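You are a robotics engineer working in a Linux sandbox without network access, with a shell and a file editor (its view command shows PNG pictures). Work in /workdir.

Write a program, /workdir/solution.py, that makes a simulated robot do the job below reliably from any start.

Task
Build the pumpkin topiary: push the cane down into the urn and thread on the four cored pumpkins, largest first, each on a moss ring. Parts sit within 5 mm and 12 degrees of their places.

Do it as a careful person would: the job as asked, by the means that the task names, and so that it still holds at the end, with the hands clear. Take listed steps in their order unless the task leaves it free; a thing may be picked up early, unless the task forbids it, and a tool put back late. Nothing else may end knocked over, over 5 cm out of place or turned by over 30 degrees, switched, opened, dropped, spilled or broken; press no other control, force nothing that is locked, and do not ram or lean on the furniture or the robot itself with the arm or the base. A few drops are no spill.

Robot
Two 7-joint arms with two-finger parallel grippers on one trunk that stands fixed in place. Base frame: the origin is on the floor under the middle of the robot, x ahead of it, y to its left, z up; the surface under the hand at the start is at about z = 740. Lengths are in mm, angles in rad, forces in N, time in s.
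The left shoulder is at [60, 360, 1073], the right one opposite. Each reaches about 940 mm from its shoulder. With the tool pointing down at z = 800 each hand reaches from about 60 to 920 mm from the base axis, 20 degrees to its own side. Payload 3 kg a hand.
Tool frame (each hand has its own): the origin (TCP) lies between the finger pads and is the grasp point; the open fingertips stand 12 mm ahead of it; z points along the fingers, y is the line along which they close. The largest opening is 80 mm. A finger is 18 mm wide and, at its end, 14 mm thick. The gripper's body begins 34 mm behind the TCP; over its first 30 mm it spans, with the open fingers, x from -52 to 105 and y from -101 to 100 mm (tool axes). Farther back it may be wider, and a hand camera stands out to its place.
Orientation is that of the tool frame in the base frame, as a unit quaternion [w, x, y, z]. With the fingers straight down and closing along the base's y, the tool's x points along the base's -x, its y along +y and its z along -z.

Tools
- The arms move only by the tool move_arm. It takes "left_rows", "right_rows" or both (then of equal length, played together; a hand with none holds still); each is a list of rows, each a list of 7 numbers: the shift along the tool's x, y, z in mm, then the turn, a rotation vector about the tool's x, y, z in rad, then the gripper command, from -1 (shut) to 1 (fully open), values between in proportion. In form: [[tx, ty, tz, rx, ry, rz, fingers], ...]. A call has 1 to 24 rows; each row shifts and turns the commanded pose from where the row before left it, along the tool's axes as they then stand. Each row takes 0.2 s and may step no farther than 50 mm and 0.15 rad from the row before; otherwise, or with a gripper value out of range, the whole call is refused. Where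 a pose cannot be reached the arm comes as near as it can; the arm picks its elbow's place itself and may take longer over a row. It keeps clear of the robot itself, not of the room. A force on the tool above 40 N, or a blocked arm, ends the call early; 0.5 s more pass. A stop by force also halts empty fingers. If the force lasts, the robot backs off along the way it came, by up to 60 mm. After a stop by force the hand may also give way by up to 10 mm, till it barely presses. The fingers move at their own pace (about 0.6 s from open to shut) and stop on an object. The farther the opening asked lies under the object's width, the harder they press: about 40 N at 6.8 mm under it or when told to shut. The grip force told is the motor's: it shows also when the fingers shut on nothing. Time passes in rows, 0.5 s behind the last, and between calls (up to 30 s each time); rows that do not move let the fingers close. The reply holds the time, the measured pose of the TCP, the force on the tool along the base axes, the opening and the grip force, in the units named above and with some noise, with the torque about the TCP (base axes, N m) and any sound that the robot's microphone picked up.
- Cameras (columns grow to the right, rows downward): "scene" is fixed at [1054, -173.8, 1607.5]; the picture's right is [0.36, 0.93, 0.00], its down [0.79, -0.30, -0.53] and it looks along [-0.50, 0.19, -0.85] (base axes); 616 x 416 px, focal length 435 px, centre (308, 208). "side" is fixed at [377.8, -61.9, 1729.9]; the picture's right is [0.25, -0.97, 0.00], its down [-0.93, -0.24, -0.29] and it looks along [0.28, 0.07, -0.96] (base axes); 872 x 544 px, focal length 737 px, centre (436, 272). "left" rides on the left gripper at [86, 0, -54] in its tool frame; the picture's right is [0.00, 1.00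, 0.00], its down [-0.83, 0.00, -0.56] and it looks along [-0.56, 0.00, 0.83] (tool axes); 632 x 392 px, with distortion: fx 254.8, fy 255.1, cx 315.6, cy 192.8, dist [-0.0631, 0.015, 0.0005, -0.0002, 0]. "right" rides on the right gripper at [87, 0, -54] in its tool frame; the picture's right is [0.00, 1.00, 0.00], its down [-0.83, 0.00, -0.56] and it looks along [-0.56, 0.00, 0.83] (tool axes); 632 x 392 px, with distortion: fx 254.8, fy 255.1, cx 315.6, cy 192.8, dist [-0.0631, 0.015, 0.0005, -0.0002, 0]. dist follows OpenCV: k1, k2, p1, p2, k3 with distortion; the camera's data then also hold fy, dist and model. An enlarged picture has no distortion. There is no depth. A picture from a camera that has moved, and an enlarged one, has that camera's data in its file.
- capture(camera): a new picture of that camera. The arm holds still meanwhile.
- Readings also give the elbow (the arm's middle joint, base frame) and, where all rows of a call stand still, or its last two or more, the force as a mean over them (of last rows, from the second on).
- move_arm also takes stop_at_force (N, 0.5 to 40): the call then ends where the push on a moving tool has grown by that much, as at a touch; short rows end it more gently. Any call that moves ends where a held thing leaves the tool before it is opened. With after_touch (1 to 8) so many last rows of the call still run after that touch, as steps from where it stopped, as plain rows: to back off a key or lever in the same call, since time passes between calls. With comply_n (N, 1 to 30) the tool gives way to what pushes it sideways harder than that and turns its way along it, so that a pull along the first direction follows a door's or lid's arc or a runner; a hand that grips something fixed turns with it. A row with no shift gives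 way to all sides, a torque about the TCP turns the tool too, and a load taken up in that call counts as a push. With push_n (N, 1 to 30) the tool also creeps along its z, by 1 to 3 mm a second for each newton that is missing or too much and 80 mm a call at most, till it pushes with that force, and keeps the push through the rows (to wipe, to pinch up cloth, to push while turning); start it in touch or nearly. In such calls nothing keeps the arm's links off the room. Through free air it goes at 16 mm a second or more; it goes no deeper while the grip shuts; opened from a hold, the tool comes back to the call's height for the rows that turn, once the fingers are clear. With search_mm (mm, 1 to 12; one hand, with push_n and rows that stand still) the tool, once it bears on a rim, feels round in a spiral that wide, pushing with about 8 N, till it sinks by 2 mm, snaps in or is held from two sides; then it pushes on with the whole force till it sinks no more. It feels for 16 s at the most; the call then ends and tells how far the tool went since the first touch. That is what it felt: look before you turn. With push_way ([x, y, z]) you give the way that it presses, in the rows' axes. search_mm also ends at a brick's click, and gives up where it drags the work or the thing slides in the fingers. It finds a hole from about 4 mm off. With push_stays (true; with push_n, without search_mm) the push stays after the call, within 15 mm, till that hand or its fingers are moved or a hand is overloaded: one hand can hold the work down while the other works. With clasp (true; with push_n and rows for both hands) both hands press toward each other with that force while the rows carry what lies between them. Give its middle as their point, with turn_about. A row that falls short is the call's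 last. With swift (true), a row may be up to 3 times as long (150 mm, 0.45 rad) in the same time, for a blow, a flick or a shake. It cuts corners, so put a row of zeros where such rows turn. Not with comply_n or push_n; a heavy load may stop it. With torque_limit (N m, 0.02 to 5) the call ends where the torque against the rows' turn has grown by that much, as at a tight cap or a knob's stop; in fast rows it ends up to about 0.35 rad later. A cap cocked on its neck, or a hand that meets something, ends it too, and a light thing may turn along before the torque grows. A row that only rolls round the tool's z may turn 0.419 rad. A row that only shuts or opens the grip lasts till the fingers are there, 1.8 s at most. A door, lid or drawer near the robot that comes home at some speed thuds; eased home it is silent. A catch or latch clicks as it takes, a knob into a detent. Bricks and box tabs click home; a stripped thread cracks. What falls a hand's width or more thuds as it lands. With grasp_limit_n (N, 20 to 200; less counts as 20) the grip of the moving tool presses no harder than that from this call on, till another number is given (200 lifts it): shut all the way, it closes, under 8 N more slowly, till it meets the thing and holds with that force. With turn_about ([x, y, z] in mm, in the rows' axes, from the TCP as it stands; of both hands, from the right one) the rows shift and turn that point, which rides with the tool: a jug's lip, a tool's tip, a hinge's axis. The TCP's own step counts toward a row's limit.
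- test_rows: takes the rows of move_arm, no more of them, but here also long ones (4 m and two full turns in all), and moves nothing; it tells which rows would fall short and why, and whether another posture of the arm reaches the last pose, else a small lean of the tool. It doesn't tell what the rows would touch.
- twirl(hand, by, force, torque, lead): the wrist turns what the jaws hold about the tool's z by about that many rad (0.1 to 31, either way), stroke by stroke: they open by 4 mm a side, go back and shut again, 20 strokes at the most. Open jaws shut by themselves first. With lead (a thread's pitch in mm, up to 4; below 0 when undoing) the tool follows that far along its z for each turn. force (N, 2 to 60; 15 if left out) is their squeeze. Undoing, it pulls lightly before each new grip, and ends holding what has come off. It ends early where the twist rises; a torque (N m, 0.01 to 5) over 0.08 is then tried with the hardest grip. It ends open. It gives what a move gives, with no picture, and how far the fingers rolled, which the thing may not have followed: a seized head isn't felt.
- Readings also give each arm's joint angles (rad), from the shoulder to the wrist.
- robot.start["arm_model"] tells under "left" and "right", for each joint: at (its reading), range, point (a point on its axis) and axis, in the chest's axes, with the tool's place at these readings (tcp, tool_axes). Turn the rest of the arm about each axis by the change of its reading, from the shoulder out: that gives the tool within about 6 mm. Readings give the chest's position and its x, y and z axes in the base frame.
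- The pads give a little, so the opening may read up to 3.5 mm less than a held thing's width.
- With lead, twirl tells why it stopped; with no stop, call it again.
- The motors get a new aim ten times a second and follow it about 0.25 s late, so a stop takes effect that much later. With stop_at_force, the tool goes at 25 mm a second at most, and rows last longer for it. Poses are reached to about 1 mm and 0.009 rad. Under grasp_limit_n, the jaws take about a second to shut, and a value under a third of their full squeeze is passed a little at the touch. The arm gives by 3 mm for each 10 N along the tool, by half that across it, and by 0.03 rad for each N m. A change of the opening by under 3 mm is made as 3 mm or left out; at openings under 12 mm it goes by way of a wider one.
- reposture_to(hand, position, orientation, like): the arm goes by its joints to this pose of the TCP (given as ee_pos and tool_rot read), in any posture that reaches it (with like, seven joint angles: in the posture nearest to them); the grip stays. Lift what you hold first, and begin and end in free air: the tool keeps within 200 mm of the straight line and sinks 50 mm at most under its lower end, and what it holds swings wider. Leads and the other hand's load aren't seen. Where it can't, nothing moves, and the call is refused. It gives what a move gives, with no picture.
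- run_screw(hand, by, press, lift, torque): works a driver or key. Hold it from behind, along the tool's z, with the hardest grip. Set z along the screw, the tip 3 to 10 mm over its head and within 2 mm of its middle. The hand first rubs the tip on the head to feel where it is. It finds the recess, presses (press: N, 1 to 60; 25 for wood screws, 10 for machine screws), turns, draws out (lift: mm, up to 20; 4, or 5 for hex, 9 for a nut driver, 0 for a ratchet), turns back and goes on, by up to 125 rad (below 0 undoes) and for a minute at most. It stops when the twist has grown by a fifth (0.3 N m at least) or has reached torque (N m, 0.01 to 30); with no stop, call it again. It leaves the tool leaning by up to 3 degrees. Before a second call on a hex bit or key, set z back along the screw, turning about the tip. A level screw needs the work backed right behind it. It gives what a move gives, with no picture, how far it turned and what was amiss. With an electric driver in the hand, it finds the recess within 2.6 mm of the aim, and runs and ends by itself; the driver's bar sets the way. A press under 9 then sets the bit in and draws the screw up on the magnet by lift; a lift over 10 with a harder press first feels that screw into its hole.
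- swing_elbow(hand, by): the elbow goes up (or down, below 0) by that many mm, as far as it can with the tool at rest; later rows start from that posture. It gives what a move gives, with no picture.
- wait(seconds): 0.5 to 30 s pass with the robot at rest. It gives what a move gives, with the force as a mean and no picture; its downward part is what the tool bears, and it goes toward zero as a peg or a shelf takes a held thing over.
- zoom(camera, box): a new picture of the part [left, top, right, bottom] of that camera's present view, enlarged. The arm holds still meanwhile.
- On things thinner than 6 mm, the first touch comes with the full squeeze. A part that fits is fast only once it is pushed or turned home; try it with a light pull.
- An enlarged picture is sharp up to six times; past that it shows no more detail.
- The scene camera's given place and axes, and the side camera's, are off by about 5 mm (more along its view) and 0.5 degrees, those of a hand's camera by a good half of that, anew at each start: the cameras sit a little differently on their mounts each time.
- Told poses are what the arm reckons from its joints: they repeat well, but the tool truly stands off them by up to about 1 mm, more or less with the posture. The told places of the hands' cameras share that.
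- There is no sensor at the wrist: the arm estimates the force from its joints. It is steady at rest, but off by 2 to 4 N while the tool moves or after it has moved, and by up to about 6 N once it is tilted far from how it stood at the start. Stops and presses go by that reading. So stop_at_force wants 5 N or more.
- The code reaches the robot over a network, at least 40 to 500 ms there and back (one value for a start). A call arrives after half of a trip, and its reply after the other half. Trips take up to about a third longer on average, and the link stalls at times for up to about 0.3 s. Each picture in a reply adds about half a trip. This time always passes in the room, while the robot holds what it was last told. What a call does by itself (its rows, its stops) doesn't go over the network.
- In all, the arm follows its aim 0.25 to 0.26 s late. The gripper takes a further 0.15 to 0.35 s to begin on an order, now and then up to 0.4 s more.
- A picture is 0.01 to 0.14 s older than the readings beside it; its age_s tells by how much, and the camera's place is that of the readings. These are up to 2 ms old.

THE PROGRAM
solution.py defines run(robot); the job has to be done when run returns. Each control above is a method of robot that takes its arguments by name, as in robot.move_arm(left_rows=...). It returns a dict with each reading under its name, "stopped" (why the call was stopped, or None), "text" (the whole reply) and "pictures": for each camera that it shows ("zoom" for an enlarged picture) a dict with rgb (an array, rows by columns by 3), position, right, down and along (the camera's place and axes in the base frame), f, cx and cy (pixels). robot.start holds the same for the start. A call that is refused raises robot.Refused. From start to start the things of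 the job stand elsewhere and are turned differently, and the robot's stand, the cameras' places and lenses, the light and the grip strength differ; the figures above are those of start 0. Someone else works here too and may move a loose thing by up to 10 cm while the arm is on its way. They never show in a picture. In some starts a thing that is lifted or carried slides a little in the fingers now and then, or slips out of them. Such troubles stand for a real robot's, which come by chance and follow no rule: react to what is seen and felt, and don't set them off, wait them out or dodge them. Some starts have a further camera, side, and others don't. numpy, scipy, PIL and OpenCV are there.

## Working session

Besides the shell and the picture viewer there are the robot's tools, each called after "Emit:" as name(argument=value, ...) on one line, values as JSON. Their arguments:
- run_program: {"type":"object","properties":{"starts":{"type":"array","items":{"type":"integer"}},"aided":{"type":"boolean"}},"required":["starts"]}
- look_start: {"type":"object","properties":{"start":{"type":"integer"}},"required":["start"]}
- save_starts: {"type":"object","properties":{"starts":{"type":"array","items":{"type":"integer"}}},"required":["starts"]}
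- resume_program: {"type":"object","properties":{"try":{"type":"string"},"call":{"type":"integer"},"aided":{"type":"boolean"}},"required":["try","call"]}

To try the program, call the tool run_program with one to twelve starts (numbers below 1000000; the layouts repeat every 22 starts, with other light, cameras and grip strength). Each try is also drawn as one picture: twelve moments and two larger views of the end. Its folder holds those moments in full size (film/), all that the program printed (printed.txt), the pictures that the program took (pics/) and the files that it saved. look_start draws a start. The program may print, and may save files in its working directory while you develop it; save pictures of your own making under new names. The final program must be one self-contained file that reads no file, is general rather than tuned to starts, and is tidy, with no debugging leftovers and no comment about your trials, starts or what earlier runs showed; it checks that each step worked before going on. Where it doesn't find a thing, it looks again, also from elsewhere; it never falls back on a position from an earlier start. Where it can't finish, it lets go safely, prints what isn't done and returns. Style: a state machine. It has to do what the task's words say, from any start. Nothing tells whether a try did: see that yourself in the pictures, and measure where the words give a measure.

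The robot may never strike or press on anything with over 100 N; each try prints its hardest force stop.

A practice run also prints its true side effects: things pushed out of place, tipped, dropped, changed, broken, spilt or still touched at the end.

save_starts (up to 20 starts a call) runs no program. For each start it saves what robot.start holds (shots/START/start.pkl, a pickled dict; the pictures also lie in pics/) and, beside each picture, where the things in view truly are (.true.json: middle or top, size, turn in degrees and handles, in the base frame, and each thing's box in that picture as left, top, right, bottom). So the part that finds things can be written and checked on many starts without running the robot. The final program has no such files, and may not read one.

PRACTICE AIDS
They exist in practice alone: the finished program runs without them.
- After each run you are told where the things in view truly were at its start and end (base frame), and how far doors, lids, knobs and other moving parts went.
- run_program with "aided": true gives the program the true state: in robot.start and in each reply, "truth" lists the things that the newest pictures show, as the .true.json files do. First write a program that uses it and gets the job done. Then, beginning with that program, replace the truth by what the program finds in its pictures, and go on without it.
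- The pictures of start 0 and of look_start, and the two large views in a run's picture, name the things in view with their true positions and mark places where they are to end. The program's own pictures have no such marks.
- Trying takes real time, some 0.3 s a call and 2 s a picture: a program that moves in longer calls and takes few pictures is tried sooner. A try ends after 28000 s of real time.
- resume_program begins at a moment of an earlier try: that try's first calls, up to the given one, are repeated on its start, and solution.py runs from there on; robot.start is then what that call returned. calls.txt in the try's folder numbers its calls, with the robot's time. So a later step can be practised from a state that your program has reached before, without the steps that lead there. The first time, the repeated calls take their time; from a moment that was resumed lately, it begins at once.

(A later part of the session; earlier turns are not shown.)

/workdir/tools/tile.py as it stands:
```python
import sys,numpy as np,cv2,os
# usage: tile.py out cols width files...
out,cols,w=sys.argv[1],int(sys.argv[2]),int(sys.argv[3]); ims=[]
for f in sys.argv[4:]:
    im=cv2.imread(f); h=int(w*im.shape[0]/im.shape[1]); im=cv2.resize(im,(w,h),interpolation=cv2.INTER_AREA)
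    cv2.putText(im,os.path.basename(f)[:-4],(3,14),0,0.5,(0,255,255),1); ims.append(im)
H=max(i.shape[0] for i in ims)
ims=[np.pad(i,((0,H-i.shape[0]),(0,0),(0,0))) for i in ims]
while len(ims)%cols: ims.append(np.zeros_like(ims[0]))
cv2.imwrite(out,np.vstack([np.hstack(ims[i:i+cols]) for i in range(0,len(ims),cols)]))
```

```bash
cd /workdir; python3 - <<'E'
import glob,os
from PIL import Image, ImageDraw
ds=['/workdir/runs/037_start4007','/workdir/runs/037_start4024']+sorted(glob.glob('/workdir/runs/038_*')); S=Image.new('RGB',(5*380,3*300))
for i,d in enumerate(ds):
    if i==1:
        f=sorted(glob.glob(d+'/pics/*_zoom.png'),key=lambda f:int(os.path.basename(f).split('_')[0]))[-1]
    else: f=sorted(glob.glob(d+'/film/*.png'))[-1]
    im=Image.open(f).convert('RGB'); w,h=im.size
    if i!=1: im=im.crop((int(w*.15),int(h*.1),int(w*.85),int(h*.92)))
    im=im.resize((380,300),Image.LANCZOS); ImageDraw.Draw(im).text((4,4),d[-4:],fill='yellow'); S.paste(im,(i%5*380,i//5*300))
S.save('/tmp/ends.png')
# pictures just before each repeated stock-taking in the two layout-16 tries
out=[]
for d in('/workdir/runs/038_start3008','/workdir/runs/037_start4020'):
    fs=sorted(glob.glob(d+'/pics/*.png'),key=lambda f:int(os.path.basename(f).split('_')[0]))
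    idx=[i for i,f in enumerate(fs) if f.endswith('_left.png') and '/000_' not in f][2:]
    for i in idx: out+= [fs[i-1],fs[i]]
print(out); os.system('python3 /workdir/tools/tile.py /tmp/t6.png 2 600 '+' '.join(out))
E
cmp solution.py tools/final_v3.py && echo same
```

```text
['/workdir/runs/038_start3008/pics/230_zoom.png', '/workdir/runs/038_start3008/pics/240_left.png', '/workdir/runs/037_start4020/pics/337_zoom.png', '/workdir/runs/037_start4020/pics/349_left.png']
same
```

View /tmp/ends.png

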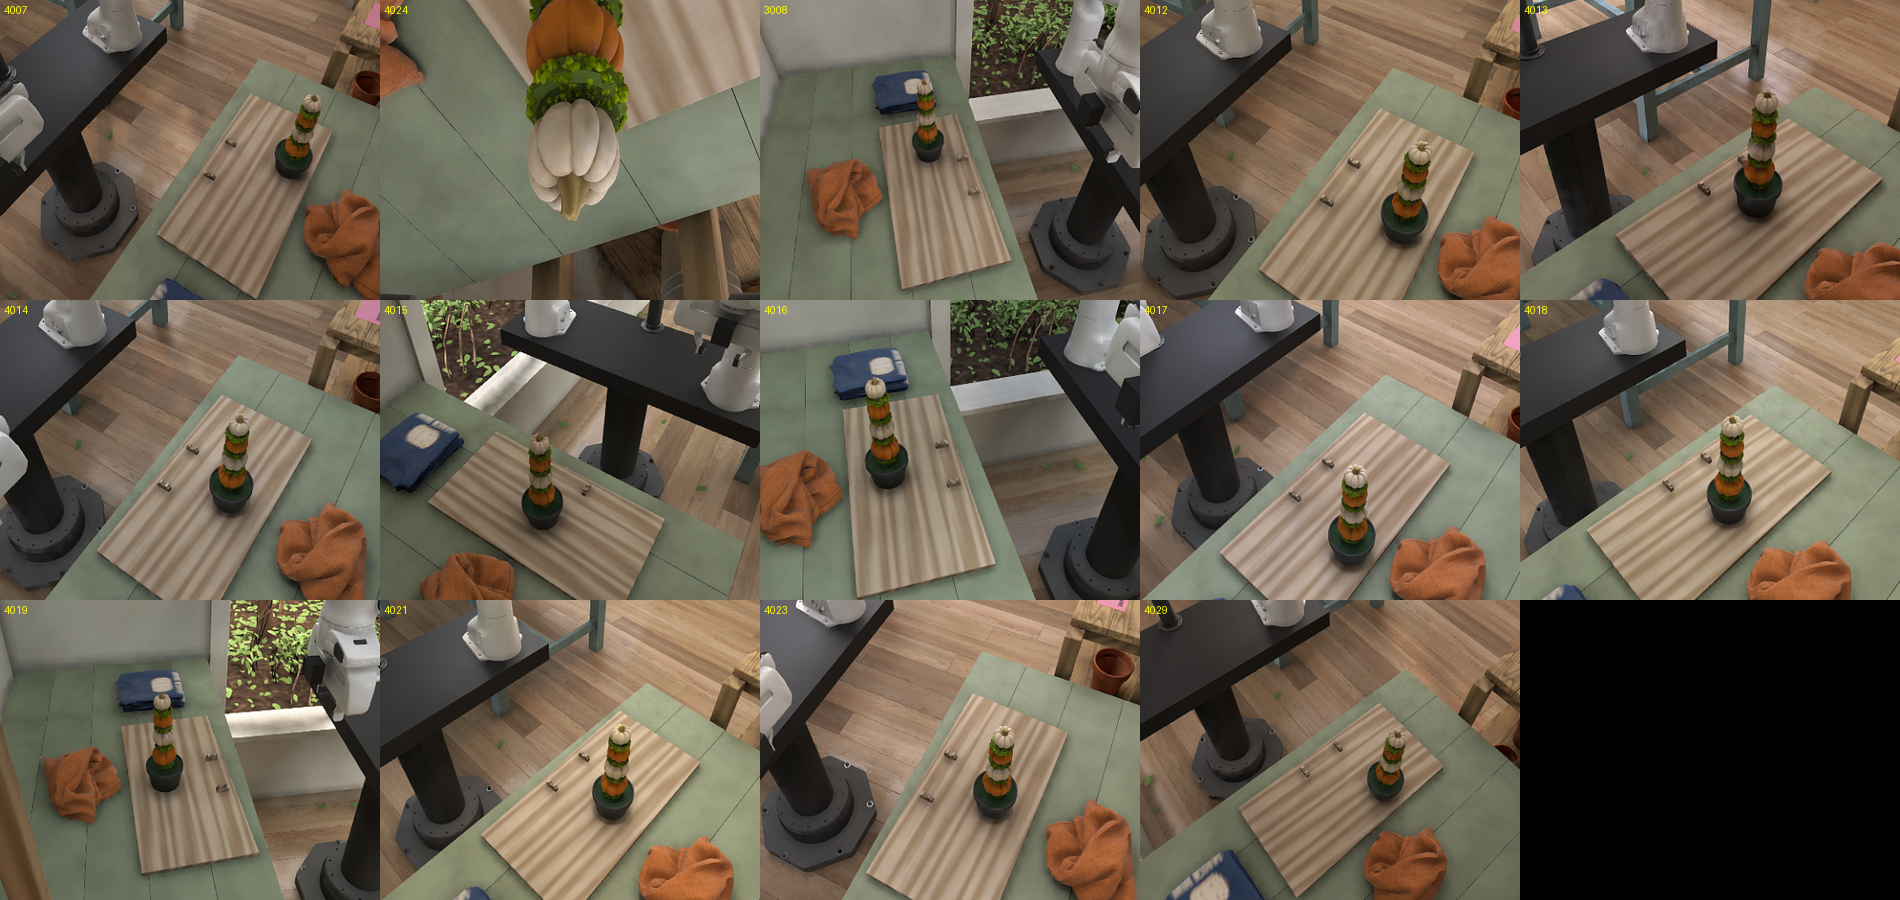

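View /tmp/t6.png

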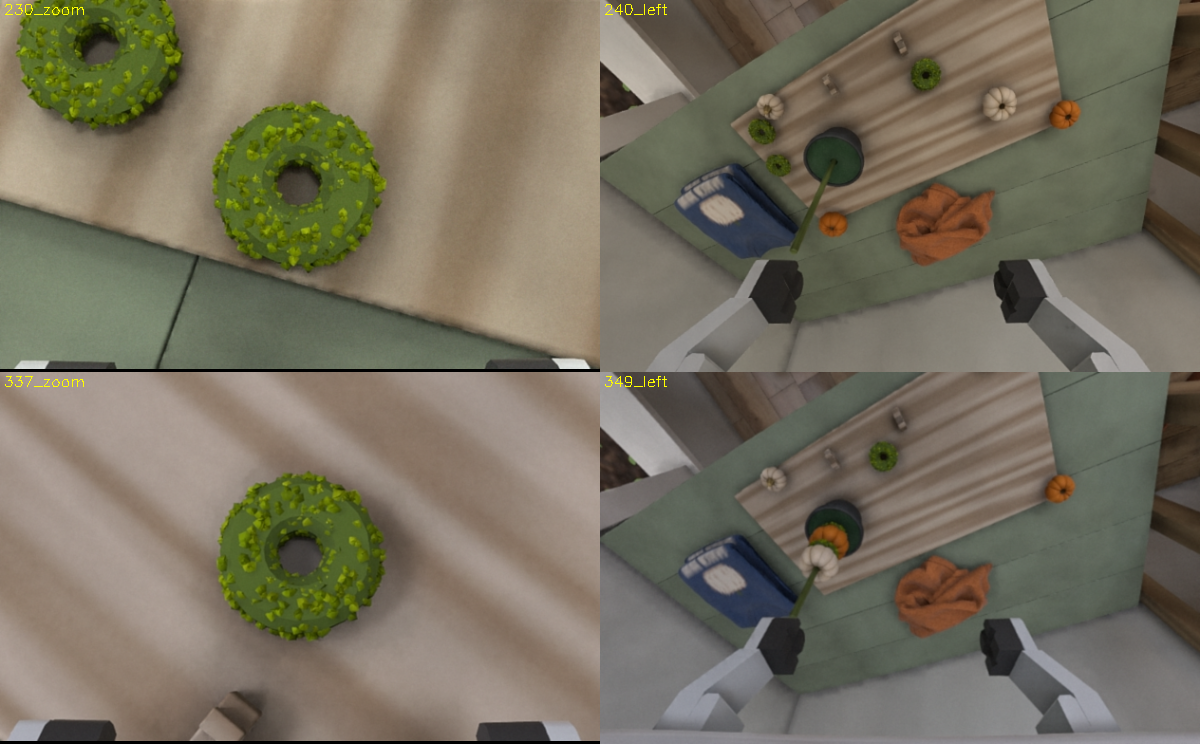

